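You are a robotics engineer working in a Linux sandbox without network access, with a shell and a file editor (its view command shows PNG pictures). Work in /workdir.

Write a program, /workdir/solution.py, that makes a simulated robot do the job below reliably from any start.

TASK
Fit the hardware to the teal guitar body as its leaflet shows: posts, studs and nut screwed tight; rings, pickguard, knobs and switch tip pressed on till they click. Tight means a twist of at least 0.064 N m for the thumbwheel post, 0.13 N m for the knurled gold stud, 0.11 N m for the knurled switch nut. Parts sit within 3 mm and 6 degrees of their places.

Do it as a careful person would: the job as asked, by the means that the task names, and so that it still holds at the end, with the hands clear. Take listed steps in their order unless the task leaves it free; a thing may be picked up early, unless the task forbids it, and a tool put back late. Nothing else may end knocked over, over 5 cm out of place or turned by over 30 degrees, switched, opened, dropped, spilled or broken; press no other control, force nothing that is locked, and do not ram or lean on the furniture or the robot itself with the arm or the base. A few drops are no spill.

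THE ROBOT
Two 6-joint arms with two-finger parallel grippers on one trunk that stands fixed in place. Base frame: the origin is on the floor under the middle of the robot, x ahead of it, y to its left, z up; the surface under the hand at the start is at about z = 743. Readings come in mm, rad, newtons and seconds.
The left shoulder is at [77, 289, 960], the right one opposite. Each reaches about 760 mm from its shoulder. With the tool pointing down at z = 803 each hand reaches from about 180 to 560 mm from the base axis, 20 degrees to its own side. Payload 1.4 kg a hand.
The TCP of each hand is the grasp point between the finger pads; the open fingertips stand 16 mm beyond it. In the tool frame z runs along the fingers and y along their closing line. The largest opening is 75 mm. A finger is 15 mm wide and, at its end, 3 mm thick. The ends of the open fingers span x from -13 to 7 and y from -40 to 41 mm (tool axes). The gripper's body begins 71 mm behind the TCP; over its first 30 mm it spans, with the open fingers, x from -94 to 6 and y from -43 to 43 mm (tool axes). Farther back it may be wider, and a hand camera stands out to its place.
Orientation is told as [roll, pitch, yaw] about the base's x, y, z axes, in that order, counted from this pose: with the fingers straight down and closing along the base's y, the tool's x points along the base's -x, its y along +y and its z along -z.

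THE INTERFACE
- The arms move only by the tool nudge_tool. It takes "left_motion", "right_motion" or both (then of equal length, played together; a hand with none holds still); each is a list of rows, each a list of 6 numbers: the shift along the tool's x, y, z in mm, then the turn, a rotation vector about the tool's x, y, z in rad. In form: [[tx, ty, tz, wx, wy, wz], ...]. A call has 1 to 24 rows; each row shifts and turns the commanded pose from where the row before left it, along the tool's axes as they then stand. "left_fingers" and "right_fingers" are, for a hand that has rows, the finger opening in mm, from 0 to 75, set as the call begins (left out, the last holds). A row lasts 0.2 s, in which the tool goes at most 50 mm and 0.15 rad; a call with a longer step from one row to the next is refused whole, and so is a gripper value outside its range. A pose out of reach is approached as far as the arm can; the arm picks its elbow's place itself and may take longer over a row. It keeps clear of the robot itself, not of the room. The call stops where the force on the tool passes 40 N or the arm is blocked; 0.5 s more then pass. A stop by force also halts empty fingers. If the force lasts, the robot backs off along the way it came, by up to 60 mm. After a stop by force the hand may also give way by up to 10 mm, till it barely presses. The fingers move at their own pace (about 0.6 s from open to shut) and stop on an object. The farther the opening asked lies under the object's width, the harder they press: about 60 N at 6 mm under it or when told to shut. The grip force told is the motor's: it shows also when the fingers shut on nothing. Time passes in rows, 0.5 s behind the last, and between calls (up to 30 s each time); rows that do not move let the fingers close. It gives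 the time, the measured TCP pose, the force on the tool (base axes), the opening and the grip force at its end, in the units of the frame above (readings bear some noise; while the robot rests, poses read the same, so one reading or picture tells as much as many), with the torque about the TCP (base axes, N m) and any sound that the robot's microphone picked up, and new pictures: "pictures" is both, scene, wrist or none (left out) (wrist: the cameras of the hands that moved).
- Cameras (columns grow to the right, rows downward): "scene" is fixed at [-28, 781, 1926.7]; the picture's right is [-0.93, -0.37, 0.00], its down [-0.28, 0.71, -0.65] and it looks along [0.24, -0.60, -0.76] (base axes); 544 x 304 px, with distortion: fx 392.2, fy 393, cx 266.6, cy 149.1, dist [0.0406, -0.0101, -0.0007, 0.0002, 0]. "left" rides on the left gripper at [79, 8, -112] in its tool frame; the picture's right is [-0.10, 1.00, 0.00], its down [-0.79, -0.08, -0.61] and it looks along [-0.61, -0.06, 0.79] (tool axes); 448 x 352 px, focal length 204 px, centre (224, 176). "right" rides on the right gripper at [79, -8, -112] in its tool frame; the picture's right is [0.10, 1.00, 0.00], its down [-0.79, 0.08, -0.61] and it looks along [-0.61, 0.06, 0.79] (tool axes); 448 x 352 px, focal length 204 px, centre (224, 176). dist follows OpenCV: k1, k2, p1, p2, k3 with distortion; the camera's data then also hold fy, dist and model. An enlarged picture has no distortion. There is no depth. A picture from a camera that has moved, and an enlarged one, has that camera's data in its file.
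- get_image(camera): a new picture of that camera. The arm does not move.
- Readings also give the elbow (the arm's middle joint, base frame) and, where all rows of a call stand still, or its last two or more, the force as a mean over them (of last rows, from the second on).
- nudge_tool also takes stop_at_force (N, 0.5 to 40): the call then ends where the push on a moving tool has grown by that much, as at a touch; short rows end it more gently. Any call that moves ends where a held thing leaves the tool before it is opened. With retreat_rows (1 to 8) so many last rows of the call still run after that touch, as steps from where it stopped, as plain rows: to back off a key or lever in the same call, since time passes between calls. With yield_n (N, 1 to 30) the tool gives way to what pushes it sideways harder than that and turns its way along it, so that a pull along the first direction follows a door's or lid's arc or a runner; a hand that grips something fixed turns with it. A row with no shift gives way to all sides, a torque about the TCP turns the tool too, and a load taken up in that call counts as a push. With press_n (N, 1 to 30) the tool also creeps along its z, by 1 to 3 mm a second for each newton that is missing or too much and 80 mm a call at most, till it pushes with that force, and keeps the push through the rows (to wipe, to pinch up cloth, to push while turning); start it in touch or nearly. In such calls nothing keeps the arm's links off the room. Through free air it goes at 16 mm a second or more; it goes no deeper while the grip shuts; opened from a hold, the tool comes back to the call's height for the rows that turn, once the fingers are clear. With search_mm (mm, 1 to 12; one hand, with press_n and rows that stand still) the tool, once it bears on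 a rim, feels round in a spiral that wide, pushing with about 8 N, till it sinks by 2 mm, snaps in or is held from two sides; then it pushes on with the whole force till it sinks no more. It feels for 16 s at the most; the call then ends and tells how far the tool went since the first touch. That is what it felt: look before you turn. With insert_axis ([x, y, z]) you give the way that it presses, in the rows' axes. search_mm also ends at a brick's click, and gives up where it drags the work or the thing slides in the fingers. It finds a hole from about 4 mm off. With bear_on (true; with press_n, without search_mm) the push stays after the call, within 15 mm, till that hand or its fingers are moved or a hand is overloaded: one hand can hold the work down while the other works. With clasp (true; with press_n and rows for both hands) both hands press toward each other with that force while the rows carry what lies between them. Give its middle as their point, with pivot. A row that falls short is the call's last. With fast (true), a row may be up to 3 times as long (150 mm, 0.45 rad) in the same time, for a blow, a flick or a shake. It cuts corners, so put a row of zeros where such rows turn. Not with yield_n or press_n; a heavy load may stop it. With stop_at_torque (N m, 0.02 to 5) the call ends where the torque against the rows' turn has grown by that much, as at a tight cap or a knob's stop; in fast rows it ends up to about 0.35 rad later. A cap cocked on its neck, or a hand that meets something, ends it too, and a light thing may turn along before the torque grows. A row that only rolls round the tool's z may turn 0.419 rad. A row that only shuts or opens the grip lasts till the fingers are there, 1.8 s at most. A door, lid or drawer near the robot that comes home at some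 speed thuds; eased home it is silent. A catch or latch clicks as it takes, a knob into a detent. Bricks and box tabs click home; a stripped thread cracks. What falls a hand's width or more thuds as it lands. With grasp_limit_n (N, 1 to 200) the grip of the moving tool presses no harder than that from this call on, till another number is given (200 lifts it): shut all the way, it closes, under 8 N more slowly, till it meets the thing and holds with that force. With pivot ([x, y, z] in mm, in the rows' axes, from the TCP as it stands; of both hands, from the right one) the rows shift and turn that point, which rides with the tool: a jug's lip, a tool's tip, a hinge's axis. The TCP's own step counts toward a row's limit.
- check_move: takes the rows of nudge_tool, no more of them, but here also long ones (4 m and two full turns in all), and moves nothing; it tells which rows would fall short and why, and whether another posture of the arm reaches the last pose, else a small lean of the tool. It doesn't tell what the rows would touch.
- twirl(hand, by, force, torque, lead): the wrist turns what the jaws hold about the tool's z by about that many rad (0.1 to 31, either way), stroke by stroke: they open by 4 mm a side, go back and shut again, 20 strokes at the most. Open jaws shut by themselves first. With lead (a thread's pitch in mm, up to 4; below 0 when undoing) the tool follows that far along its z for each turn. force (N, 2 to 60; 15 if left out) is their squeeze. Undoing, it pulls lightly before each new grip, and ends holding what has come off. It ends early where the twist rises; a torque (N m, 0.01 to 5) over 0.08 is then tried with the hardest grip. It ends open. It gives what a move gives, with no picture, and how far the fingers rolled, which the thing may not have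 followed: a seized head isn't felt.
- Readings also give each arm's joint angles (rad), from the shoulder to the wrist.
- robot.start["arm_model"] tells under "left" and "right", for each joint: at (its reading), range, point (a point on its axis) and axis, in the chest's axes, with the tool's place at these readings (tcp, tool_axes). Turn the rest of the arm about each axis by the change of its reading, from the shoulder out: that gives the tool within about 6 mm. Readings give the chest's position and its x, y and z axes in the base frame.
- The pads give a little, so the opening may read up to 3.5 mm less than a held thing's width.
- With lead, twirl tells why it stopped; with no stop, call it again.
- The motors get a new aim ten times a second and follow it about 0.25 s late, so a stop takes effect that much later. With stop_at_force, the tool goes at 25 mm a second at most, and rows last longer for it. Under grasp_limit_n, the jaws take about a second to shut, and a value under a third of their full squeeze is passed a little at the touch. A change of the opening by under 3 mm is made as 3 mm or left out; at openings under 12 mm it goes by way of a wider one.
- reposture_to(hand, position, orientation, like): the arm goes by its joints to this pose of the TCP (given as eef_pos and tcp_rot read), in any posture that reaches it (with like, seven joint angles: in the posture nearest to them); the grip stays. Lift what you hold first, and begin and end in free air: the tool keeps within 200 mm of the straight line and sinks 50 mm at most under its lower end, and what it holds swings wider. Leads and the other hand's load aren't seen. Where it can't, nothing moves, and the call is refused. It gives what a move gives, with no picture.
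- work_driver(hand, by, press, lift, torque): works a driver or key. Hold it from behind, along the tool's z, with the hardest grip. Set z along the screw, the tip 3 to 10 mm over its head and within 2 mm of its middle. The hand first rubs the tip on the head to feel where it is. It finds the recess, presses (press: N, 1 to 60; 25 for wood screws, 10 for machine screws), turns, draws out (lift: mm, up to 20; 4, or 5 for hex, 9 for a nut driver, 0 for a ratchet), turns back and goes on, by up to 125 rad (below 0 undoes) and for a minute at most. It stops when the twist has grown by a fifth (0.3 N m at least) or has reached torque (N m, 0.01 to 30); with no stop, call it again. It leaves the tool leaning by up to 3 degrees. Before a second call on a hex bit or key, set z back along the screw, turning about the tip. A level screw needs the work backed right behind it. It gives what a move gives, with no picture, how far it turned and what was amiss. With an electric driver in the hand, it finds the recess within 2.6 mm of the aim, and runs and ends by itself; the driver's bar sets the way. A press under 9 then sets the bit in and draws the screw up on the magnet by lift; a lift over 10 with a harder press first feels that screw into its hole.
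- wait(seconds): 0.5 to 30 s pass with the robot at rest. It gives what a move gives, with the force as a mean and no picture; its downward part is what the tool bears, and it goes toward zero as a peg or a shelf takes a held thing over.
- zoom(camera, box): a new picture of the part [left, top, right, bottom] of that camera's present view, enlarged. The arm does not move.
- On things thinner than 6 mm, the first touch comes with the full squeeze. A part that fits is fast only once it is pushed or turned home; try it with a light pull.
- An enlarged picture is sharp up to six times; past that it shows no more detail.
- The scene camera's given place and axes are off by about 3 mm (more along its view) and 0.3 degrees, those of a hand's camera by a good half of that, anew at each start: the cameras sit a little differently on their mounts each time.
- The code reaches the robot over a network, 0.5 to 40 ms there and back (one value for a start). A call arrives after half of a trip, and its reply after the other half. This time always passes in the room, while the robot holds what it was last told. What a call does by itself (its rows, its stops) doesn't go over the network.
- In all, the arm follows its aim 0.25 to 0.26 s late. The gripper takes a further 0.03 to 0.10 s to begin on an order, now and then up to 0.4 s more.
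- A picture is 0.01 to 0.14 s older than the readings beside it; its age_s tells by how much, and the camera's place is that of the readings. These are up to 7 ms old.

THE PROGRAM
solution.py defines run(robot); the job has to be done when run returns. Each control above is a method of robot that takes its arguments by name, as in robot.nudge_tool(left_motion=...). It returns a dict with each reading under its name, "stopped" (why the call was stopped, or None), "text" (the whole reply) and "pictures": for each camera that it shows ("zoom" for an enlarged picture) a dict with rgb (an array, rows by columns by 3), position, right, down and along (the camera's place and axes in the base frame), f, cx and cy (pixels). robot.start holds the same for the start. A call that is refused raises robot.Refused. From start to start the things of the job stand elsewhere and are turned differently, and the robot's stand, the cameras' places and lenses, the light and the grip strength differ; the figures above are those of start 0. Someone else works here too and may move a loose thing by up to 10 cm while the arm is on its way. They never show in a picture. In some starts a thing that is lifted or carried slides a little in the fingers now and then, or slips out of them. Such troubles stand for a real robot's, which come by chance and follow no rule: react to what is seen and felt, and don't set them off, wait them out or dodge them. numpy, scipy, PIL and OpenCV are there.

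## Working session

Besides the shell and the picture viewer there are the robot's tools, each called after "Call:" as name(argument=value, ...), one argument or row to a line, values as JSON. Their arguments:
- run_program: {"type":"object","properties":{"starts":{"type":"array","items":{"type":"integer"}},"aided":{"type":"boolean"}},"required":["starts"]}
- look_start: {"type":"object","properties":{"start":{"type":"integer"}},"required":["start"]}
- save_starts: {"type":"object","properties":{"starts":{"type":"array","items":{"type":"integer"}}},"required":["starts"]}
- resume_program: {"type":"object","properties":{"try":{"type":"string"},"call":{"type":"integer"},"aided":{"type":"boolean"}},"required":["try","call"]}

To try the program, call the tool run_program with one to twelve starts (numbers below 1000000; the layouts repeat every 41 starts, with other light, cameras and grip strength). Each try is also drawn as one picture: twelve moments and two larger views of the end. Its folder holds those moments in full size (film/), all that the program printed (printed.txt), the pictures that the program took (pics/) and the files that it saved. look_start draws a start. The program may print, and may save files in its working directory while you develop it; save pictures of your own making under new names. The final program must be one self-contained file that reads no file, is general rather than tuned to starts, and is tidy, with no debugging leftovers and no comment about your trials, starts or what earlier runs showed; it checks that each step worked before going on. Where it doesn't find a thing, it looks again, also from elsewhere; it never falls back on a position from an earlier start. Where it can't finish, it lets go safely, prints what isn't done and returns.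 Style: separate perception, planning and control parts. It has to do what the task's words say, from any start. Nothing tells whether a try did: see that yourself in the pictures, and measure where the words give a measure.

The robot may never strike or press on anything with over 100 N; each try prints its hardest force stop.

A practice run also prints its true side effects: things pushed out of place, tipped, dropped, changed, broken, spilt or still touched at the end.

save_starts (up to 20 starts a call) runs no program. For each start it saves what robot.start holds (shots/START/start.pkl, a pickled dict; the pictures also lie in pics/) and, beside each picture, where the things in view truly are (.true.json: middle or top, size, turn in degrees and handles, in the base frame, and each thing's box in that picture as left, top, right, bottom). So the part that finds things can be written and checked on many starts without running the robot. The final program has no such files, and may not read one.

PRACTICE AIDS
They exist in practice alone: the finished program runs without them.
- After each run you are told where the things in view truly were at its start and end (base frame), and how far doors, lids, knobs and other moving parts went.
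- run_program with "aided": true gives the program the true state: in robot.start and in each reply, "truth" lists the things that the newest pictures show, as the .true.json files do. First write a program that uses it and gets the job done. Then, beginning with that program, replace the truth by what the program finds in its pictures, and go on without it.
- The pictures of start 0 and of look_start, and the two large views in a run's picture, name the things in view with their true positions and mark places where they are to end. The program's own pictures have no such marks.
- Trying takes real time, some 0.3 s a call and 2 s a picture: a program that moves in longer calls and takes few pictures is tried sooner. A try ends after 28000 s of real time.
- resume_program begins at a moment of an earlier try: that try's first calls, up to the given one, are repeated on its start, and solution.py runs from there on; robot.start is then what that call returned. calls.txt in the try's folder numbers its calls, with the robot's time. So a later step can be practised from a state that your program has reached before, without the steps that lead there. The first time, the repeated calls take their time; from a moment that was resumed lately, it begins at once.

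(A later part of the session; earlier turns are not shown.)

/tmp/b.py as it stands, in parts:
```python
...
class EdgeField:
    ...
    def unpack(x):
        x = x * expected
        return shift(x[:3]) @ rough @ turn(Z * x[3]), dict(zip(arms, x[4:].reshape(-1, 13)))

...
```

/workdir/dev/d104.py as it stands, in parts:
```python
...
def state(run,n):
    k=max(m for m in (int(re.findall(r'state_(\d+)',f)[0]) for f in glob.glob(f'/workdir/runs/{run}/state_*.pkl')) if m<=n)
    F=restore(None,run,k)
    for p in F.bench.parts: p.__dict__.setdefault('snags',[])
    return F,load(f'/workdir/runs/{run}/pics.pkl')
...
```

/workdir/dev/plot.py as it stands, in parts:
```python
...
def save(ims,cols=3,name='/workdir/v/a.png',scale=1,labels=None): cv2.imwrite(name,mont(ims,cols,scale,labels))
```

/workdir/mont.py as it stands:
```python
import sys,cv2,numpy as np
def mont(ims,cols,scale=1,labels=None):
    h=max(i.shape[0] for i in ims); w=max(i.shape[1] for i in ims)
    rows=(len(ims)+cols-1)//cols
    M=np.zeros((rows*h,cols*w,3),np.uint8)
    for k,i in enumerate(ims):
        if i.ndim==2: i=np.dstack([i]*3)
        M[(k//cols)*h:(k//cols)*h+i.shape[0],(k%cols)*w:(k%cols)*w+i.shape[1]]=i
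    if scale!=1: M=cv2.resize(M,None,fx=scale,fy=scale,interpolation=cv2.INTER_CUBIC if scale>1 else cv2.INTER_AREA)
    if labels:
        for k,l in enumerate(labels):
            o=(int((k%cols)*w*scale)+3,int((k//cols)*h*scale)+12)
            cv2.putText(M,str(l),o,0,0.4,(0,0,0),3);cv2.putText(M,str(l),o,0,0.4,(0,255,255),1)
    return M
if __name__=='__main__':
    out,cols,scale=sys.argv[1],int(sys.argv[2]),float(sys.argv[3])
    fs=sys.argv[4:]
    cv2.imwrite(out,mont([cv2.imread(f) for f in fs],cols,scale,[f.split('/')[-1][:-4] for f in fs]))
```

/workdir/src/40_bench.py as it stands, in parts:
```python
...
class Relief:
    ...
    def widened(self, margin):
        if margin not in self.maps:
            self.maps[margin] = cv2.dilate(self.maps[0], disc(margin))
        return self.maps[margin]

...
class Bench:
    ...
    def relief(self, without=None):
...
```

```bash
cd /workdir && cat src/50_planning* 
```

```text
# =====================================================================================================
# PLANNING: which hand takes a part how, where it is put down on the way, and the paths between
# =====================================================================================================

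PAD = np.array([-0.3, 0, 11.5])     # the middle of a fingertip's pad
FINGERTIP = np.array([(-4.8, 0, 16.3), (5.0, 0, 16.3)])
CORNER_LEAD = (-0.2, 0, 0.2, 0.8), (-2, 0, 3, 4.5)    # by tilt: a thin part is held by the fingertips' lower corner
PICK_GAP, RELEASE_GAP = 5.0, 2.5    # between each open finger and the part
LOWEST_WAY = BODY_LEVEL - 25        # things that are not charted may be so high
MOVE_COST, DRAG_COST = 4.0, 8.0     # of putting a part down and taking it again, and of sliding it along
TIPPING_COST = 16.0                 # of setting it on an edge and letting it tip over
VIEWING_LINE = np.array([0.3, 0, -0.954])    # in the tool's axes: to the camera, from what it sees best
HAND_BALLS = np.array([(-42.0, 0, -72), (111, 0, -128)])    # the points of the hand that the robot keeps off itself
TRUNK_CORNER, TRUNK_ROOM = np.array([113, 426, 822]), np.array([127, 51])
SHOULDER_BALL, SHOULDER_ROOM = np.array([41, 297, 1000]), 155
EASY_ELBOW, STRETCHED_ELBOW = 0.53, 0.38    # the straightest that the elbow may be for fine work, and at all


def points_on(solid, pitch):
    """Points on a solid's surface, about a pitch apart."""
    shares = np.array([(i, j, 24 - i - j) for i in range(25) for j in range(25 - i)]) / 24
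    points = np.vstack([solid.corners, *(shares @ solid.corners[ConvexHull(solid.corners).simplices])])
    spaced = np.unique(np.rint(points / pitch), axis=0, return_index=True)[1]
    return points[np.union1d(spaced, np.arange(len(solid.corners)))]


FINGER_POINTS = np.vstack([points_on(FINGERS[1][0], 7), points_on(FINGERS[1][1], 25)])
TIP_POINTS = np.array([point for point in points_on(FINGERS[1][0], 1.6) if point[2] > 2])
BULK_POINTS = np.vstack([points_on(solid, 40) for solid in (
    PALM, Solid([(x, y, z) for x in (-90, 4) for y in (-42, 42) for z in (-210, -101)]),
    Solid([(79 + x, y, -112 + z) for x, z in ((5, 11), (-13, -3), (3, -23.4), (21, -9.4)) for y in (-25, 25)]))])
WRIST_POINTS = np.array([(x, y, z) for x in (-92, -30, 34) for y in (-33, 33) for z in (42, 106)]
                        + [(x, y, z) for x in (-34, 34) for y in (-45, 45) for z in (-36, 42)], float)


def finger_points(opening, points=FINGER_POINTS):
    one = points + Y * np.minimum(opening, 75)[..., None, None] / 2
    return np.concatenate([one, one * [1, -1, 1]], -2)


def carried_by(tools, points):
    return points @ np.swapaxes(tools[..., :3, :3], -1, -2) + tools[..., None, :3, 3]


def bulk_points(arm, tools):
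    """Points on the hand, its camera and the wrist, for tool poses that are within reach."""
    wrists = joint_frames(arm.base, np.nan_to_num(backward(arm.base, tools)))[3]
    return np.concatenate([carried_by(tools, BULK_POINTS), carried_by(wrists, WRIST_POINTS)], -2)


def tilt_of(tools):
    return np.arctan2(-tools[..., 2, 0], -tools[..., 2, 2])


def own_room(tools):
    """How far (mm) the hand is from where the robot steers it clear of its own trunk and shoulders."""
    balls = carried_by(tools, HAND_BALLS)
    balls[..., 1] = np.abs(balls[..., 1])
    trunk = np.linalg.norm(np.maximum(balls - TRUNK_CORNER, 0), axis=-1) - TRUNK_ROOM
    return np.minimum(trunk.min(-1), np.linalg.norm(balls[..., 0, :] - SHOULDER_BALL, axis=-1) - SHOULDER_ROOM)


def elbow_room(arm, tools, straight=EASY_ELBOW):
    """How freely the arm can still move about these poses (rad); a nearly straight elbow counts as a limit."""
    angles = arm.as_read(backward(arm.base, tools))
    rooms = leeway(angles), (angles[..., 2] - straight) / 2, (own_room(forward(arm.base, angles)) - 5) / 100
    return np.nan_to_num(np.min(rooms, 0), nan=-1.0)


def tightness(arm, tools, opening, relief, straight=EASY_ELBOW):
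    """How near each tool pose is to the arm's limits or to other things; infinite where it cannot be taken."""
    room = elbow_room(arm, tools, straight)
    possible = room > 0.03
    cost = 30 * np.maximum(0.3 - room[possible], 0) ** 2
    fingers = carried_by(tools[possible], finger_points(np.broadcast_to(opening, possible.shape)[possible]))
    bulk = bulk_points(arm, tools[possible])
    for points, margin, headroom, penalty in ((fingers, 0, -1.5, np.inf), (fingers, 2, -1.5, 3), (fingers, 6, -1.5, 0.7),
                                              (bulk, 4, 2, np.inf), (bulk, 12, 7, 3), (bulk, 24, 14, 1)):
        cost += np.where(relief.clearance(points, margin) < headroom, penalty, 0)
    costs = np.full(possible.shape, np.inf)
    costs[possible] = cost
    return costs


def pose_costs(arm, tools, opening, relief, pressing=False):
    """How awkward it is to hold a part with the tool in each of these poses, or to press it down there."""
    tilt, side = tilt_of(tools), np.abs(tools[..., 2, 1])
    sensible = (np.abs(tilt) < 1.4) & (side < 0.9)
    costs = np.where(sensible, 4 * tilt ** 2 + 30 * side ** 2, np.inf)
    costs[sensible] += tightness(arm, tools[sensible], np.broadcast_to(opening, costs.shape)[sensible], relief)
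    if pressing:
        possible = np.isfinite(costs)
        angles = backward(arm.base, tools[possible])
        aims = arm.as_read(angles) + give(arm.base, angles, tools[possible][:, :3, 3], 25)
        costs[possible] += 0.5 * np.clip(5 - np.minimum(own_room(forward(arm.base, aims)), 200 * leeway(aims)), 0, 30)
    return costs


def edgewise_grasps(kind):
    """Pinches by its top and bottom for an oblong part that lies on its side."""
    breadth, _, thickness = np.ptp(kind.shape.corners, axis=0)
    place = inverse(resting(kind, 0 * Z, 0, np.pi / 2)) @ shift(Z * max(breadth - 9, breadth / 2 + 2))
    return [(place @ hand_pose(0 * Z, yaw, tilt) @ shift(-PAD), thickness, 3, True)
            for yaw in (-np.pi / 2, np.pi / 2) for tilt in np.radians(np.arange(-40, 55, 10))]


@cache
def grasps_of(kind):
    """Tool poses in a part's frame, their widths, costs that grow away from its middle, and which are pinches."""
    grasps = []
    for k, (x, y, yaw, width) in enumerate(kind.grips + kind.pinches):
        pinch = k >= len(kind.grips)
        for tilt in np.radians(np.arange(-180, 180, 5 if kind.folds else 4.5)):
            hand = hand_pose(0 * Z, yaw, tilt) @ shift(-PAD)
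            height = kind.floor + max(-apply(hand, FINGERTIP)[:, 2].min(), 4)
            if kind.shape.corners[:, 2].max() < kind.floor + 6:
                hand = shift(apply(turn(Z * yaw), X * np.interp(tilt, *CORNER_LEAD))) @ hand
            cost = np.hypot(x, y) / 12 + 5 * (not 6 < width < 60) + 3 * pinch
            grasps.append((shift(x, y, height) @ hand, width, cost, pinch))
    if kind.folds and len(kind.lying):
        grasps += edgewise_grasps(kind)
    return [np.array(column) for column in zip(*grasps)]


def look_alikes(kind, pose):
    """The poses that a part's symmetry makes equal to this one."""
    if not kind.folds and lean(pose) > 0.05:
        pose = pose @ turn(Z * np.arctan2(pose[2, 1], pose[2, 0]))
    count = kind.folds or 24
    return np.array([pose @ turn(Z * 2 * np.pi * k / count) for k in range(count)])


class Station:
    """A pose of a part; for each arm and grasp, the cost of holding it there and the tool pose that does it."""

    def __init__(self, kind, pose, arms, bench, relief, fitting=False, misses=()):
        grasps, widths, grasp_costs, pinches = grasps_of(kind)
        tools = look_alikes(kind, pose)[:, None] @ grasps
        foot = apply(pose, kind.shape.corners)[:, 2].min()
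        lowest = max(foot + min(kind.floor, 0.8), min(foot, relief.widened(0)[cells(origin(pose))]))
        tools[..., 2, 3] += np.clip(lowest - carried_by(tools, FINGERTIP)[..., 2].min(-1), 0, 3.5)
        openings = widths + 2 * (RELEASE_GAP if fitting else PICK_GAP)
        afloat = shift(0, 0, 0 if fitting else max(bench.level_at(origin(pose)) - foot, 0)) @ tools
        costs = np.array([pose_costs(arm, afloat, openings, relief, fitting and kind.clicks) for arm in arms]) + grasp_costs / 2
        for miss in misses:
            apart = inverse(pose @ miss @ shift(PAD)) @ tools @ shift(PAD)
            same_way = np.trace(apart[..., :3, :3], axis1=-2, axis2=-1) > 1 + 2 * np.cos(0.4)
            costs += (np.linalg.norm(apart[..., :3, 3], axis=-1) < 10) * (2 + same_way + 3 * apart[..., 1, 1] ** 4)
        if fitting:
            tilts = tilt_of(tools)
            costs += (4 if kind.torque else 15) * tilts ** 2 + np.where(pinches | (np.abs(tilts) > 1), np.inf, grasp_costs)
        self.pose, self.fitting, self.costs = pose, fitting, costs.min(1)
        self.tools = tools[costs.argmin(1), np.arange(len(grasps))]


class Move:
    """The cheapest way for one arm to take a part from a station to one of some others, given what remains to do there.

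    Its grasp is the tool's pose in the part's frame.
    """

    def __init__(self, kind, arms, start, stations, remaining):
        totals = start.costs + np.array([station.costs for station in stations]) + np.reshape(remaining, (-1, 1, 1))
        station, arm, grasp = np.unravel_index(totals.argmin(), totals.shape)
        self.cost, self.arm, self.width = totals.min(), arms[arm], grasps_of(kind)[1][grasp]
        self.grasp = inverse(start.pose) @ start.tools[arm, grasp]
        self.target, self.last = stations[station].pose, stations[station].fitting
        say('plan', kind.name, 'n', len(stations), 'total', totals.min(), 'pick', start.costs[arm, grasp], 'put', stations[station].costs[arm, grasp], arms[arm].side, 'w', self.width, 'tilt', tilt_of(start.tools[arm, grasp]), tilt_of(stations[station].tools[arm, grasp]), 'side', start.tools[arm, grasp][2, 1], stations[station].tools[arm, grasp][2, 1], 'lean', lean(start.pose), lean(self.target), 'from', origin(start.pose), 'to', station, origin(self.target), 'mins', start.costs.min(1))  #D

    def like(self, other):
        difference = inverse(self.grasp) @ other.grasp
        return self.arm is other.arm and length(rotvec(difference)) < 0.35 and length(origin(difference)) < 25


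def resting_poses(bench, part):
    """Poses in which a part might be put down between two moves."""
    kind = part.kind
    ways = [(yaw, 0) for yaw in np.arange(0, 2 * np.pi / (kind.folds or 12), np.pi / 6)]
    if lean(part.pose) > 0.8 and not kind.folds:
        ways += [(yaw, kind.lying[0]) for yaw in np.arange(8) * np.pi / 4 if len(kind.lying)]
    return [resting(kind, spot, *way) for spot in bench.free_spots(part) for way in ways
            if spot[2] < bench.table + 1 or not way[1]]


def tipping_poses(bench, arm, part):
    """Leaning poses from which a part that is let go falls upright, or else from its back onto its side."""
    corners = part.kind.shape.corners
    roll, pitch = np.arctan(np.ptp(corners[:, :2], axis=0) / np.ptp(corners[:, 2]))    # at which it is in balance
    leans = [Y * roll / 3, X * pitch / 3, Y * (roll - 0.18)]
    if lean(part.pose) > 2.4:
        leans = [X * (pitch - 0.15), Y * (np.pi - roll - 0.25)]
    pivots = [corners[apply(turn(vector), corners)[:, 2].argmin()] for vector in leans]
    spots = [spot for spot in bench.free_spots(part) if spot[2] < bench.table + 1]
    return [resting(part.kind, spot + Z * (4 - pivot[2]), yaw) @ turn_about(pivot, vector)
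            for spot in sorted(spots, key=lambda spot: abs(length((spot - arm.base)[:2]) - 360))[:5]
            for yaw in np.arange(8) * np.pi / 4 for pivot, vector in zip(pivots, leans)]


def nearest_of(arms, place):
    return min(arms, key=lambda arm: length(place - arm.base))


def onward_costs(kind, stations, detours):
    """What it costs to bring a part from each station to the first, by further stations if need be."""
    costs = np.array([station.costs for station in stations])
    stopovers = np.add(detours, MOVE_COST * (2 if kind in (POST, STUD) else 1))
    remaining = np.r_[0, np.full(len(stations) - 1, np.inf)]
    for _ in range(3):
        onward = (costs + remaining[:, None, None]).min(0)
        remaining = np.minimum(remaining, (costs + onward).min((1, 2)) + stopovers)
    return remaining


def next_move(bench, arms, part, goal=None):
    """The first move of the cheapest chain that takes a part to its goal or else out of the way.

    There is none for a part that had better be drawn nearer first.
    """
    kind, relief = part.kind, bench.relief(part)
    start = Station(kind, part.pose, arms, bench, relief, misses=part.misses)
    arm, taking = nearest_of(arms, part.middle), start.costs.min()
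    far = length((part.middle - arm.base)[:2]) > 450
    if np.isinf(taking) or (far and taking > DRAG_COST and taking > DRAG_COST + best_drag(bench, arm, part)[0]):
        return None
    stations = [] if goal is None else [Station(kind, goal, arms, bench, relief, fitting=True)]
    if goal is None or (start.costs + stations[0].costs).min() >= taking + stations[0].costs.min() + MOVE_COST:
        stations += [Station(kind, pose, arms, bench, relief) for pose in resting_poses(bench, part)]
    detours = [length(origin(station.pose) - part.middle) / 400 for station in stations]
    moves = []
    if stations:
        moves.append(Move(kind, arms, start, stations, detours if goal is None else onward_costs(kind, stations, detours)))
    if not moves or moves[0].cost > taking + TIPPING_COST:
        stations = [Station(kind, pose, arms, bench, relief) for pose in tipping_poses(bench, arm, part)]
        if stations:
            moves.append(Move(kind, arms, start, stations, [TIPPING_COST + 4 * lean(station.pose) for station in stations]))
    return min((move for move in moves if np.isfinite(move.cost)), key=lambda move: move.cost, default=None)


def best_drag(bench, arm, part):
    """How the shut fingertips draw a part nearer, from behind or else pressing on its top.

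    Gives the cost, the tool's first pose in the part's frame, and its way.
    """
    kind, surroundings = part.kind, bench.relief(part)
    corners = part.corners
    foot, top = corners[:, 2].min(), corners[:, 2].max()
    hook = min(apply(part.pose, kind.hooks), key=lambda place: length(place - arm.base))
    outward = np.arctan2(*(hook - arm.base)[1::-1])
    hands = np.array([hand_pose(0 * Z, outward, tilt) @ turn(Z * roll)
                      for tilt in np.arange(0.3, 1.15, 0.06) for roll in np.linspace(-1.6, 1.6, 5)])
    tips = carried_by(hands, FINGERTIP)
    hands[:, :3, 3] = np.r_[hook[:2], top] - np.c_[tips.mean(1)[:, :2], tips[..., 2].min(1)]
    afloat = Z * max(bench.level_at(hook) - foot, 0)
    relief = Relief(surroundings.widened(0), kind.shape.placed(shift(afloat) @ part.pose))
    options = []
    for bend in np.linspace(-1.4, 1.4, 9) if part.snags else np.linspace(-0.7, 0.7, 5):
        inward = apply(turn(Z * (outward + bend)), -X)
        behind = np.arange(0, 42, 3)
        tools = np.array([hands] + [shift(-inward * gap - Z * min(top - foot - 0.5, 6)) @ hands for gap in behind])
        costs = tightness(arm, shift(afloat) @ tools, 0, relief, STRETCHED_ELBOW)
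        costs += 2 * hands[:, 2, 2] + np.r_[8, behind / 20][:, None] + 2 * abs(bend)
        costs += sum(3 * max(snag @ inward, 0) ** 6 for snag in part.snags)
        worst = np.zeros_like(costs)
        for span in (20, 40, 60) if kind.folds else (20,):
            worst = np.maximum(worst, tightness(arm, shift(afloat + inward * span) @ tools, 0, surroundings, STRETCHED_ELBOW))
            costs += 2 * (surroundings.clearance(corners + afloat + inward * span, 0) < -5) - 1
            gap, hand = np.unravel_index((costs + worst).argmin(), costs.shape)
            options.append(((costs + worst).min(), inverse(part.pose) @ tools[gap, hand], inward * (span + 6)))
    cost, start, way = min(options, key=lambda option: option[0]); say('drag', kind.name, cost, way, 'tilt', np.arccos(-start[2, 2]), 'side', start[2, 1], apply(start, FINGERTIP).mean(0))  #D
    return min(options, key=lambda option: option[0])


def handiest(arm, target, relief, fitting):
    """Of the poses that are equal to a target, the one to which the arm best brings the part as it holds it."""
    kind = arm.held.kind
    targets, opening = look_alikes(kind, target), arm.width + 2 * (RELEASE_GAP if fitting else PICK_GAP)
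    for rise in (0, 2, 5):
        costs = pose_costs(arm, shift(Z * rise) @ targets @ inverse(arm.grip), opening, relief, fitting and kind.clicks)
        if np.isfinite(costs.min()):
            return targets[costs.argmin()]
    raise Trouble(f"the {kind.name} cannot be put there as it is held")


def spare_place(bench, arm):
    """Where an arm can best put down the part that it holds: upright if that can be, else as it is held."""
    part, relief = arm.held, bench.relief(arm.held)
    held = arm.tool @ arm.grip
    corners = apply(held, part.kind.shape.corners)
    as_held = [shift(spot - np.r_[corners.mean(0)[:2], corners[:, 2].min()]) @ held for spot in bench.free_spots(part)]
    poses = resting_poses(bench, part) + as_held
    if not poses:
        raise Trouble(f"there is no room to put the {part.kind.name} down")
    costs = [pose_costs(arm, look_alikes(part.kind, pose) @ inverse(arm.grip), arm.width + 2 * PICK_GAP, relief).min()
             + length(origin(pose) - origin(held)) / 400 + 5 * lean(pose) for pose in poses]
    return poses[np.argmin(costs)]


def within_reach(arm, tool, rise):
    """A pose so far over another, or as near to that as the arm reaches."""
    inward = unit(np.r_[(arm.base - origin(tool))[:2], 0])
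    poses = np.array([shift(Z * rise + inward * way) @ tool for way in range(60)])
    return poses[np.argmax(np.minimum(elbow_room(arm, poses, STRETCHED_ELBOW), 0))]


def paced(arm, path, speed):
    """A dense path of angles, cut into rows that are eased in and out; speed is in mm a row."""
    places = forward(arm.base, path)[:, :3, 3]
    steps = np.maximum(np.linalg.norm(np.diff(places, axis=0), axis=1), 300 * np.abs(np.diff(path, axis=0)).max(1))
    along = np.r_[0, np.cumsum(steps + 1e-6)]
    return np.column_stack([np.interp(eased(along[-1] / speed) * along[-1], along, joint) for joint in path.T])


def route(arm, goal, relief, load, opening, speed):
    """Angles that take the tool to a pose: over what is low, and round what is tall."""
    start, end = arm.angles, backward(arm.base, goal)
    if leeway(arm.as_read(end)) < -0.02:
        raise Trouble(f"a pose is out of the {arm.side} arm's reach")
    tucked = [np.r_[angles[0], 0.25, 1.8, 1.09, 0, 0] for angles in (start, (start + end) / 2, end)]
    options = []
    for vias in ([], tucked[1:2], tucked[:1], tucked[2:], tucked[::2]):
        stops = [start, *vias, end]
        tools = forward(arm.base, np.vstack([np.linspace(a, b, 60) for a, b in zip(stops, stops[1:])]))
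        points = np.concatenate([carried_by(tools, np.vstack([finger_points(opening), load])), bulk_points(arm, tools)], 1)
        for margin in (12, 4, 0):
            lift = np.maximum(16 - np.minimum(relief.clearance(points, margin), points[..., 2].min(1) - LOWEST_WAY), 0)
            scrapes = (lift > 200).sum()
            lift[lift > 200] = 0
            lift = np.minimum(np.maximum.accumulate(lift), np.maximum.accumulate(lift[::-1])[::-1])
            window = np.lib.stride_tricks.sliding_window_view
            lift = window(window(np.pad(lift, 16, "edge"), 17).max(1), 17).mean(1)
            raised = tools.copy()
            raised[:, 2, 3] += lift
            path = backward(arm.base, raised)
            if leeway(arm.as_read(path)).min() > -0.15:
                crowded = own_room(forward(arm.base, arm.as_read(path))).min() < 0
                options.append((scrapes * 3 + len(vias) + (12 - margin) / 2 + 2.5 * crowded, len(options), path))
        if options and min(options)[0] <= len(vias):
            break
    if not options:
        raise Trouble(f"the {arm.side} arm has no free way")
    path = min(options)[2]
    legs = [np.linspace(start, path[0], 8), path, np.linspace(path[-1], end, 8)]
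    return np.vstack([paced(arm, leg, speed) for leg in legs if np.ptp(leg, axis=0).max() > 1e-4] + [end])


def first_free(arm, tools, relief):
    """The first of some tool poses that the arm can take with ease, well over the bench."""
    good = (elbow_room(arm, tools) > 0.08) & (tools[:, 2, 3] > BODY_LEVEL + 65) & (tools[:, 0, 3] > 230)
    if relief is not None:
        good &= relief.clearance(np.concatenate([carried_by(tools, finger_points(75)), bulk_points(arm, tools)], 1), 24) > 20
    if not good.any():
        raise Trouble(f"the {arm.side} arm cannot look from there")
    return tools[good.argmax()]


def viewpoint(arm, eye, yaw, tilt, relief=None):
    """The tool pose nearest to a wished place of its camera that the arm can take."""
    changes = sorted(np.random.default_rng(0).normal(size=(600, 5)) * np.linspace(0, 4, 600)[:, None], key=length)
    tools = np.array([hand_pose(eye + 40 * c[:3], yaw + 0.2 * c[3], tilt + 0.08 * c[4]) for c in changes])
    return first_free(arm, tools @ shift(-origin(arm.mount)), relief)


def facing(arm, place, distance, roll, relief):
    """A tool pose from which the camera has a place well in view, from as straight above as can be."""
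    changes = sorted(np.random.default_rng(0).normal(size=(900, 5)) * np.linspace(0, 4, 900)[:, None], key=length)
    outward = np.arctan2(*(place - arm.base)[1::-1])
    tools = np.array([shift(place + np.r_[8 * c[:2], 0]) @ turn(np.r_[0.15 * c[2:4], 0])
                      @ hand_pose(0 * Z, outward + roll + 0.15 * c[4]) for c in changes])
    return first_free(arm, tools @ shift(distance * VIEWING_LINE - origin(arm.mount)), relief)


def finger_room(tools, width, solids, margin=0.5):
    """How far each finger can open from a part (mm) before it comes near one of the solids; below 0 if it has no place."""
    gaps = np.arange(0, 8.5, 0.5)
    points = carried_by(tools[..., None, :, :], finger_points(width + 2 * gaps, TIP_POINTS))
    free = np.ones(points.shape[:-1], bool)
    for solid in solids:
        near = ((points > solid.corners.min(0) - 2 * margin) & (points < solid.corners.max(0) + 2 * margin)).all(-1)
        free[near] &= solid.gap(points[near]) > margin
    return (np.cumprod(free.all(-1), -1).sum(-1) - 1) * 0.5


class Sweep:
    """The widest turn, clockwise from a first yaw of the hand to a last, that an arm can give a part in its thread.

    The fingers stay at least a rise over the height at which they hold the part when it is home, and so far ahead of its axis.
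    """

    def __init__(self, arm, tilt, ahead, rise, bench, part, seat, relief):
        self.arm, self.tilt, self.ahead, self.rise = arm, tilt, ahead, rise
        self.bench, self.kind, self.seat = bench, part.kind, seat
        self.straight, self.width = np.arctan2(*(part.middle - arm.base)[1::-1]), part.kind.grips[0][3]
        yaws = self.straight + np.arange(2.2, -2.2, -0.03)
        tools = np.array([self.pose(yaw) for yaw in yaws])
        tips = seat[2, 3] + self.kind.floor + rise
        solids = [solid for solid in bench.beside(part) if apply(inverse(bench.body), solid.corners)[:, 2].max() > tips]
        gaps, room = finger_room(shift(-Z) @ tools, self.width, solids, 2.8), elbow_room(arm, tools)
        good = (gaps >= 3) & (room > 0.06) & (relief.clearance(bulk_points(arm, tools), 12) > 7)
        run = max((run[good[run]] for run in np.split(np.arange(len(yaws)), np.flatnonzero(~good))), key=len)
        self.worth = 0.0
        if len(run) > 6:
            self.first, self.last, self.opening = yaws[run[0]], yaws[run[-1]], self.width + 2 * gaps[run].min()
            self.worth = (self.first - self.last) * (1 - abs(tilt) - abs(ahead) / 40) * min(0.5 + 2.5 * room[run].mean(), 1)

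    def pose(self, yaw, height=0.0):
        hand = hand_pose(0 * Z, yaw, self.tilt) @ shift(-PAD - X * self.ahead)
        height += self.kind.floor + 0.7 + self.rise - apply(hand, FINGERTIP)[:, 2].min()
        return shift(origin(self.bench.body @ self.seat) + Z * height) @ hand

    @property
    def yaw(self):
        return self.straight + wrap(heading(self.arm.tool @ DOWN) - self.straight)


def best_sweep(arms, rise, bench, part, seat):
    relief = bench.relief(part)
    ways = product(arms, (-0.15, 0, 0.1, 0.2, 0.3, 0.45), (0, 2, -3))
    sweep = max((Sweep(*way, rise, bench, part, seat, relief) for way in ways),
                key=lambda each: each.worth * (1.15 if each.arm.tool[2, 3] < BODY_LEVEL + 120 else 1))
    if not sweep.worth:
        raise Trouble(f"the hands have no room to turn the {part.kind.name}")
    return sweep
```

```bash
cd /workdir && cat dev/spy.py dev/d83.py dev/plot.py dev/lib.py dev/ed.py | head -c 9000; ls runs | tail -15; df -h /workdir | tail -1
```

```text
"""dev wrapper: logs calls and pictures of the run into its folder"""
import lib
from lib import *
CAP=[3600,62]
class Spy:
    def __init__(s,robot):
        s._r=robot;s.start=robot.start;s.Refused=robot.Refused;s.n=0;s.T={};s.t0=time.time();s.last=robot.start;s.t=0;s.truth=robot.start.get('truth')
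        s.out=open('notes.txt','w');s.calls=open('calls.pkl','wb');s.pics=open('pics.pkl','wb');s.np=0;lib.SPY=s
    def say(s,*a): print('[%d %.0fs]'%(s.n,s.t),*[round(x,2) if isinstance(x,float) else x for x in a],file=s.out,flush=True)
    def __getattr__(s,name):
        def call(**kw):
            t=time.time();s.n+=1
            if s.n>CAP[0] or time.time()-s.t0>CAP[1]*60: raise SystemError('cap')
            try: r=getattr(s._r,name)(**kw)
            except s.Refused as e: s.say('REFUSED',name,e);raise
            dt=time.time()-t;e=s.T.setdefault(name,[0,0]);e[0]+=1;e[1]+=dt;s.last=r;s.t=r.get('t',s.t);s.truth=r.get('truth') or s.truth
            pickle.dump((s.n,name,kw,dt,{k:v for k,v in r.items() if k not in('pictures','text')}),s.calls)
            odd={k:v for k,v in r.items() if not k.startswith(('left_','right_','chest')) and k not in('t','text','pictures','truth','taken') and 'joints allow' not in k and 'f, cx' not in k and 'stops so far' not in k and v is not None}
            if odd and name!='check_move': s.say('   >>',name,odd)
            return r
        return call
    def done(s):
        s.say('real %.0f cpu %.0f'%(time.time()-s.t0,time.process_time()),{k:(v[0],round(v[1])) for k,v in s.T.items()});s.calls.close();s.pics.close()
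def load(f):
    o=[];f=open(f,'rb')
    while 1:
        try:o.append(pickle.load(f))
        except Exception: return o

class _P(pickle.Pickler):
    def persistent_id(s,o): return 'robot' if isinstance(o,Spy) else o.name if isinstance(o,Kind) else None
def checkpoint(R,tag):
    _P(open(f'state_{lib.SPY.n}.pkl','wb')).dump(R);say('CHECKPOINT',tag,lib.SPY.n)
def restore(spy,run,n):
    class U(pickle.Unpickler):
        def persistent_load(s,i): return spy if i=='robot' else KINDS[i]
    R=U(open(f'/workdir/runs/{run}/state_{n}.pkl','rb')).load()
    if spy: spy.n=n
    return R
def truth(name): return [(t['centre'],t.get('tilt'),t.get('yaw'),t['foot_top_z']) for t in lib.SPY.truth or [] if name in t['name']]
"""replay kept pictures through the present close-up code"""
from spy import *
import lib,re
class FakeArm:
    def __init__(s,d): s.p=unpack(d['pic']);s.tool=d['tool'];s.empty=False
    def picture_of(s,*a): return s.p
def records(run):
    ns=sorted(int(re.findall(r'state_(\d+)',f)[0]) for f in glob.glob(f'/workdir/runs/{run}/state_*.pkl'));cur=None
    for d in load(f'/workdir/runs/{run}/pics.pkl'):
        k=max([n for n in ns if n<d['n']],default=None)
        if k is None: continue
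        if k!=cur: F=restore(None,run,k);F.bench.remodel();cur=k
        if d['tag']=='body': yield d,F.bench;F.bench.move_body(d['pose'])
        else: yield d,F.bench
def part_for(b,d):
    ps=[p for p in b.parts if p.kind.name==d['kind'] and p.seat is None] or [p for p in b.parts if p.kind.name==d['kind']]
    p=min(ps,key=lambda p:999 if p.pose is None else length(origin(p.pose)-origin(d['guess'])));p.pose=d['guess'];return p
if __name__=='__main__':
  lib.say=lambda*a:0
  for run in sys.argv[2:]:
    out=[]
    for d,b in records(run):
        if d['tag'] in('part','grip'): p=part_for(b,d)
        if sys.argv[1]=='far' and d['tag']=='part' and d['reach']>=18 and b.level_at(origin(d['guess']))==b.table:
            try: sight_part(FakeArm(d),b,p,d['reach'])
            except Trouble: out.append('%d lost'%d['n']);continue
            f=lambda T:apply(T,p.kind.shape.corners)[:,2].min()-b.table
            if abs(f(p.pose)-f(d['pose']))>1.5 or abs(lean(p.pose)-lean(d['pose']))>.06: out.append('%d %s %.0f,%.1f>%.0f,%.1f'%(d['n'],d['kind'][-4:],f(d['pose']),lean(d['pose']),f(p.pose),lean(p.pose)))
        if sys.argv[1]=='grip' and d['tag']=='grip' and length(six(inverse(d['guess'])@d['pose']))>2.5:
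            a=FakeArm(d);a.held=p;a.grip=inverse(a.tool)@d['guess']
            try: sight_grip(a,1.0)
            except Trouble: continue
            if length(six(inverse(p.pose)@d['pose']))>1.5: out.append('%d %s %.1f>%.1f'%(d['n'],d['kind'][-4:],length(six(inverse(d['guess'])@d['pose'])),length(six(inverse(d['guess'])@p.pose))))
        if d['tag'] in('part','grip'): p.pose=d['pose']
    print(run,' | '.join(out)[:520])
import numpy as np,cv2,sys
sys.path.insert(0,'/workdir')
from mont import mont
COL=[(200,0,0),(0,0,220),(0,150,0),(0,150,200),(180,0,180),(120,120,0),(0,0,0)]
def plot(series,title='',W=500,H=220,dots=False):
    im=np.full((H,W,3),255,np.uint8)
    S=[(np.arange(len(s)),np.array(s,float)) if not isinstance(s,tuple) else (np.array(s[0],float),np.array(s[1],float)) for s in series]
    x0=min(np.nanmin(s[0]) for s in S);x1=max(np.nanmax(s[0]) for s in S)+1e-9;y0=min(np.nanmin(s[1]) for s in S);y1=max(np.nanmax(s[1]) for s in S)+1e-9
    X=lambda x:(45+(x-x0)/(x1-x0)*(W-55)); Y=lambda y:(H-18-(y-y0)/(y1-y0)*(H-36))
    for v in np.linspace(y0,y1,5):
        cv2.line(im,(45,int(Y(v))),(W,int(Y(v))),(225,225,225));cv2.putText(im,'%.4g'%v,(0,int(Y(v))+3),0,.33,(0,0,0))
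    for v in np.linspace(x0,x1,5): cv2.putText(im,'%.4g'%v,(int(X(v))-22,H-4),0,.33,(0,0,0))
    for k,(x,y) in enumerate(S):
        m=np.isfinite(y);P=np.stack([X(x[m]),Y(y[m])],1).astype(np.int32)
        if dots:
            for p in P: cv2.circle(im,tuple(map(int,p)),2,COL[k%7],-1)
        else: cv2.polylines(im,[P],False,COL[k%7],1,cv2.LINE_AA)
    cv2.putText(im,title,(60,12),0,.4,(0,0,0))
    return im
def save(ims,cols=3,name='/workdir/v/a.png',scale=1,labels=None): cv2.imwrite(name,mont(ims,cols,scale,labels))
import glob,sys,os
for _f in sorted(glob.glob(os.environ.get('SRC','/workdir/src')+'/*.py')):
    exec(compile(open(_f).read(),_f,'exec'),globals())
import pickle,time,json
np.set_printoptions(precision=2,suppress=True,linewidth=200)
cv2.setNumThreads(1)
def topic(p):
    c=np.eye(4);c[:3,:3]=Rotation.from_matrix(np.stack([p['right'],p['down'],p['along']],1)).as_matrix();c[:3,3]=p['position']
    return Picture(p['rgb'],p['f'],(p['cx'],p['cy']),c)
def draw(pic,items,screens=(),k=1,crop=None,flip=True):
    im=cv2.resize(pic.rgb[...,::-1],None,fx=k,fy=k,interpolation=cv2.INTER_CUBIC)
    U=[]
    for n,(sh,pose) in enumerate(items):
        P,T,S,*_=sh.outline_from(pose,pic.eye,[*screens,*pic.hand],pic.shows)
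        if not len(P): continue
        a=pic.project(P-T*S[:,None]*.25)*k-.5;b=pic.project(P+T*S[:,None]*.25)*k-.5;U.append(a)
        for u,v in zip(a,b): cv2.line(im,tuple(map(int,u*16)),tuple(map(int,v*16)),[(0,0,255),(255,0,255),(255,0,0)][n%3],1,cv2.LINE_AA,4)
    if crop and U:
        c=(U[0].min(0)+U[0].max(0))/2;im=cv2.getRectSubPix(im,crop,(float(int(c[0])),float(int(c[1]))))
    return np.ascontiguousarray(im[::-1,::-1] if flip else im)
SPY=None
def say(*a):
    a=[round(float(x),2) if isinstance(x,(float,np.floating)) else x for x in a]
    SPY.say(*a) if SPY else print(*a)
def pack(p): return (cv2.imencode('.jpg',p.rgb[...,::-1],[1,97,cv2.IMWRITE_JPEG_SAMPLING_FACTOR,0x111111])[1],p.f,p.centre,p.camera,[s.corners for s in p.hand])
def unpack(t): return Picture(np.ascontiguousarray(cv2.imdecode(t[0],1)[...,::-1]),*t[1:4],[Solid(c) for c in t[4]])
def keep(tag,p,**kw):
    if SPY: pickle.dump(dict(tag=tag,n=SPY.n,pic=pack(p),**kw),SPY.pics);SPY.pics.flush()
KINDS={k.name:k for k,_ in STEPS}
def six(T): return np.r_[origin(T),np.degrees(rotvec(T))]
job_run=run;del run
import glob
def sub(f,*pairs):
    p=glob.glob(f'/workdir/src/{f}*')[0] if '/' not in f else f;s=open(p).read()
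    for a,b in zip(pairs[::2],pairs[1::2]):
        if isinstance(a,tuple):
            i=s.index(a[0]);j=s.index(a[1],i+1) if a[1] else len(s);s=s[:i]+b+s[j:]
        else:
            assert s.count(a)==1,(s.count(a),a);s=s.replace(a,b)
    open(p,'w').write(s)
034_start4
034_start8
034_start9
035_start10
035_start11
035_start12
035_start13
035_start14
035_start15
035_start16
035_start17
035_start18
035_start19
035_start2
035_start3
/dev/vda        252G   15G   67G  18% /
```

```bash
cd /workdir/dev && cat > d107.py <<'EOF'
from d104 import *; from plot import *
F,P=state('035_start'+sys.argv[1],135);b=F.bench
ims=[]
for d in [d for d in P if d['tag']=='survey'][:7]:
    p=unpack(d['pic']);ims.append(cv2.resize(p.rgb[...,::-1],(560,int(560*p.size[1]/p.size[0]))))
h=b.relief().widened(0)-b.table;im=cv2.applyColorMap(np.uint8(np.clip(h*4,0,255)),2);im[~b.green&(h<.5)]=(80,80,80)
ims.append(cv2.resize(np.ascontiguousarray(im[::-1,::-1]),ims[0].shape[1::-1]))
ims=[cv2.resize(i,ims[0].shape[1::-1]) for i in ims]
save(ims,3)
EOF
python d107.py 16 2>&1 | head -c 1000
```

```text
(no output)
```

View /workdir/v/a.png

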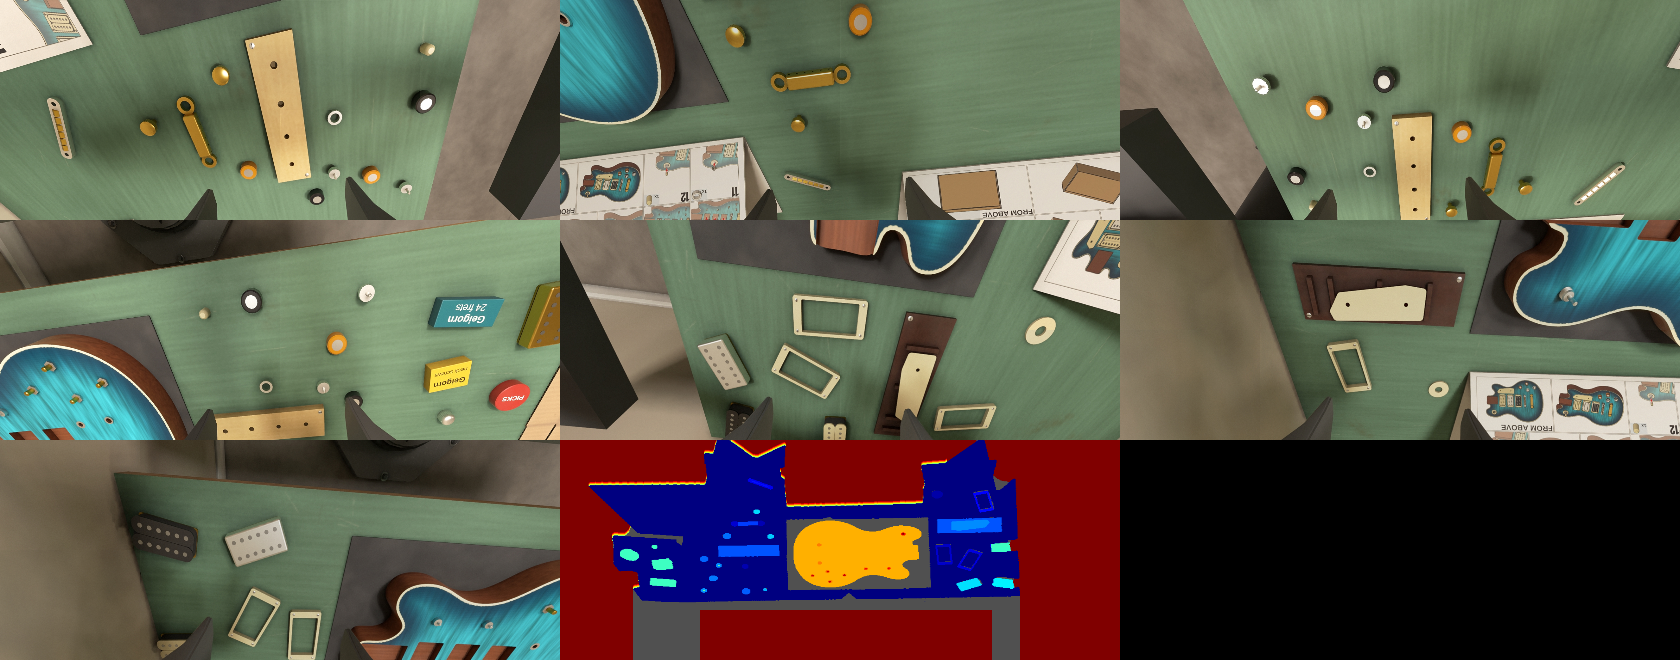

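```bash
cd /workdir/dev && ls ../runs | grep -E '^03[2345]' | tr '\n' ' '; cat ../src/35_colours.py; cat d54.py | head -c 2500
```

```text
032_start11 032_start16 032_start19 032_start2 032_start3 032_start4 033_start0 033_start1 033_start4 033_start5 033_start6 033_start7 033_start8 033_start9 034_start0 034_start14 034_start16 034_start17 034_start18 034_start19 034_start3 034_start4 034_start8 034_start9 035_start10 035_start11 035_start12 035_start13 035_start14 035_start15 035_start16 035_start17 035_start18 035_start19 035_start2 035_start3 # =====================================================================================================
# PERCEPTION 2: colours, and finding the body
# =====================================================================================================

def chroma(rgb):
    """Logarithms of red over green and of blue over green."""
    logs = np.log(np.asarray(rgb, np.float32) + 8)
    return logs[..., ::2] - logs[..., 1:2]


def match_body(pose, picture, reach):
    """Fit the body in one picture from a guess that may be off by reach (mm) and some degrees."""
    field = EdgeField(picture, 60 / picture.f)
    guesses = [field.slide(BODY, shift(Z * rise) @ pose @ turn(Z * yaw), (), reach)
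               for yaw in (-0.05, 0, 0.05) for rise in (-12, 0, 12)]
    reaches = [max(3, round(r * picture.f / 400)) for r in (36, 24, 16, 8, 4, 3)]
    best = sorted(guesses, key=lambda guess: -guess[0])[:2]
    return max((fit(BODY, guess, [picture], (), (30, 0.1), reaches) for _, guess in best), key=lambda s: s.support)


def find_body(picture):
    """Look for the body anywhere before the robot, turned any way."""
    view = picture.from_above(np.array([400, 0, BODY_LEVEL]), (600, 760), 5)
    hue = chroma(view.rgb)
    teal = np.where((hue[..., 0] < -0.4) & (hue[..., 1] > -0.08), 1, -0.5).astype(np.float32) * view.filled
    guesses = []
    for yaw in np.arange(0, 2 * np.pi, 0.07):
        rim = apply(turn(Z * yaw), np.c_[BODY_RIM, np.zeros(len(BODY_RIM))])[:, :2] * [1, -1]
        stencil = cv2.fillPoly(np.zeros((100, 100), np.float32), [np.int32(rim / 5 + 50)], 1)
        _, score, _, corner = cv2.minMaxLoc(cv2.matchTemplate(teal, stencil, cv2.TM_CCORR))
        guesses.append((score, yaw, view.on_level(np.add(corner, 50), BODY_LEVEL)))
    _, yaw, place = max(guesses, key=lambda guess: guess[0])
    return match_body(shift(place) @ turn(Z * yaw), picture, 30)


def fit_arms(views):
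    """Find the errors in the joints' readings, and the body's pose, from views of the body.

    views holds, for each arm, pairs of read angles and the camera's pose in the body's frame.
    """
    arms = [arm for arm in views if views[arm]]
    angles, camera = views[arms[0]][0]
    rough = upright(forward(arms[0].base, angles) @ arms[0].mount @ inverse(camera))
    rough[2, 3] = BODY_LEVEL
    expected = np.r_[100, 100, 1.5, 1, ([0.035] * 6 + [0.008] * 6 + [0.004]) * len(arms)]

    def unpack(x):
        x = x * expected
        return shift(x[:3]) @ rough @ turn(Z * x[3]), dict(zip(arms, x[4:].reshape(-1, 13)))

    def misfit(x):
        body, errors = unpack(x)
        rows = [x]
        for arm, error in errors.items():
            read, cameras = (np.array(column) for column in zip(*views[arm]))
            cameras[:, :3, 3] *= 1 + error[12]
            felt = forward(arm.base, read + error[:6] + error[6:12] * (read - USUAL_ANGLES))
            seen = body @ cameras @ inverse(arm.mount)
            turned = Rotation.from_matrix(seen[:, :3, :3] @ felt[:, :3, :3].transpose(0, 2, 1)).as_rotvec()
            rows += [(seen - felt)[:, :3, 3].ravel(), 200 * turned.ravel()]
        return np.concatenate(rows)

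    return unpack(least_squares(misfit, np.zeros(len(expected)), loss="soft_l1", f_scale=3, x_scale="jac").x)


def fit_mount(picture, mount, opening):
    """The camera's true place on its hand, from where it sees the fingers."""
    own = Picture(picture.rgb, picture.f, picture.centre, mount)
    sighting = fit(fingers_shape(opening), np.eye(4), [own], (), (2, 1e-4), (16, 10, 6, 4, 3), pivot=Z * 10)
    say('mount', sighting.support, origin(sighting.pose))  #D
    return inverse(sighting.pose) @ mount if sighting.support > 0.5 else mount
"""planner on true layouts"""
from spy import *
class FA:
    def __init__(s,side): s.side=side;s.sign=1 if side=='left' else -1;s.base=np.array([60,300.*s.sign,959.9]);s.mount=camera_mount(s.sign)
    def as_read(s,q): return q
NAMES={'amber volume knob':VOLUME_KNOB,'black tone knob':TONE_KNOB,'cream pickguard':PICKGUARD,'gold tailpiece':TAILPIECE,'knurled gold stud':STUD,'round switch plate':PLATE,'saddle bridge':BRIDGE,**KINDS}
def layout(st):
    N={}
    for g in sorted(glob.glob(f'/workdir/shots/{st}/pics/*.true.json')):
        d=json.load(open(g))
        for t in (d if isinstance(d,list) else d.get('things',d)): N[(t['name'],tuple(t['centre']))]=t
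    b=Bench(shift(416,-180,785)@turn(-Z*np.pi/2));b.ground[:]=740;b.green[:]=GRID[...,0]>230;b.green[GRID[...,1]<-650]=0
    b.ground[GRID[...,1]<-690]=1300
    for t in N.values():
        k=NAMES.get(t['name'])
        if k:
            p=next(p for p in b.missing if p.kind is k);p.pose=resting(k,np.r_[t['centre'][:2],753.5 if k is PICKGUARD else 740],np.radians(t['yaw']))
    return b
arms=[FA('left'),FA('right')]
if __name__=='__main__':
  for st in range(20):
    b=layout(st);s0=lib.say
    for part,(k,seat) in zip(b.parts,STEPS):
        if part.pose is not None and min(length((part.middle-a.base)[:2]) for a in arms)>540:
            L=[];lib.say=lambda*a:L.append(a);a=min(arms,key=lambda a:length(part.middle-a.base));v=(part.middle-a.base)[:2]
            try:
                if next_move(b,arms,part,b.body@seat) is None: best_drag(b,a,part);lib.say=s0;say(st,round(length(v)),*L[-1])
                elif L[0][5]>11: lib.say=s0;say(st,round(length(v)),*L[0][:14])
            except Trouble as e: print(st,e,k.name,round(length(v)),round(np.degrees(wrap(heading(part.pose)+np.pi/2-np.arctan2(v[1],v[0]),np.pi))))
            lib.say=s0
        if 0:
            part.pose=b.body@seat;t=time.time();r=b.relief(part)
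            print('   ',k.name[-4:],[round(s.first-s.last,2) for a in arms for tl in (0,.1,.2,.3,.45) for s in [Sweep(a,tl,b,part,r)]].__repr__().replace('np.float64',''),round(time.time()-t,2))
        b.set_seat(part,seat)
```

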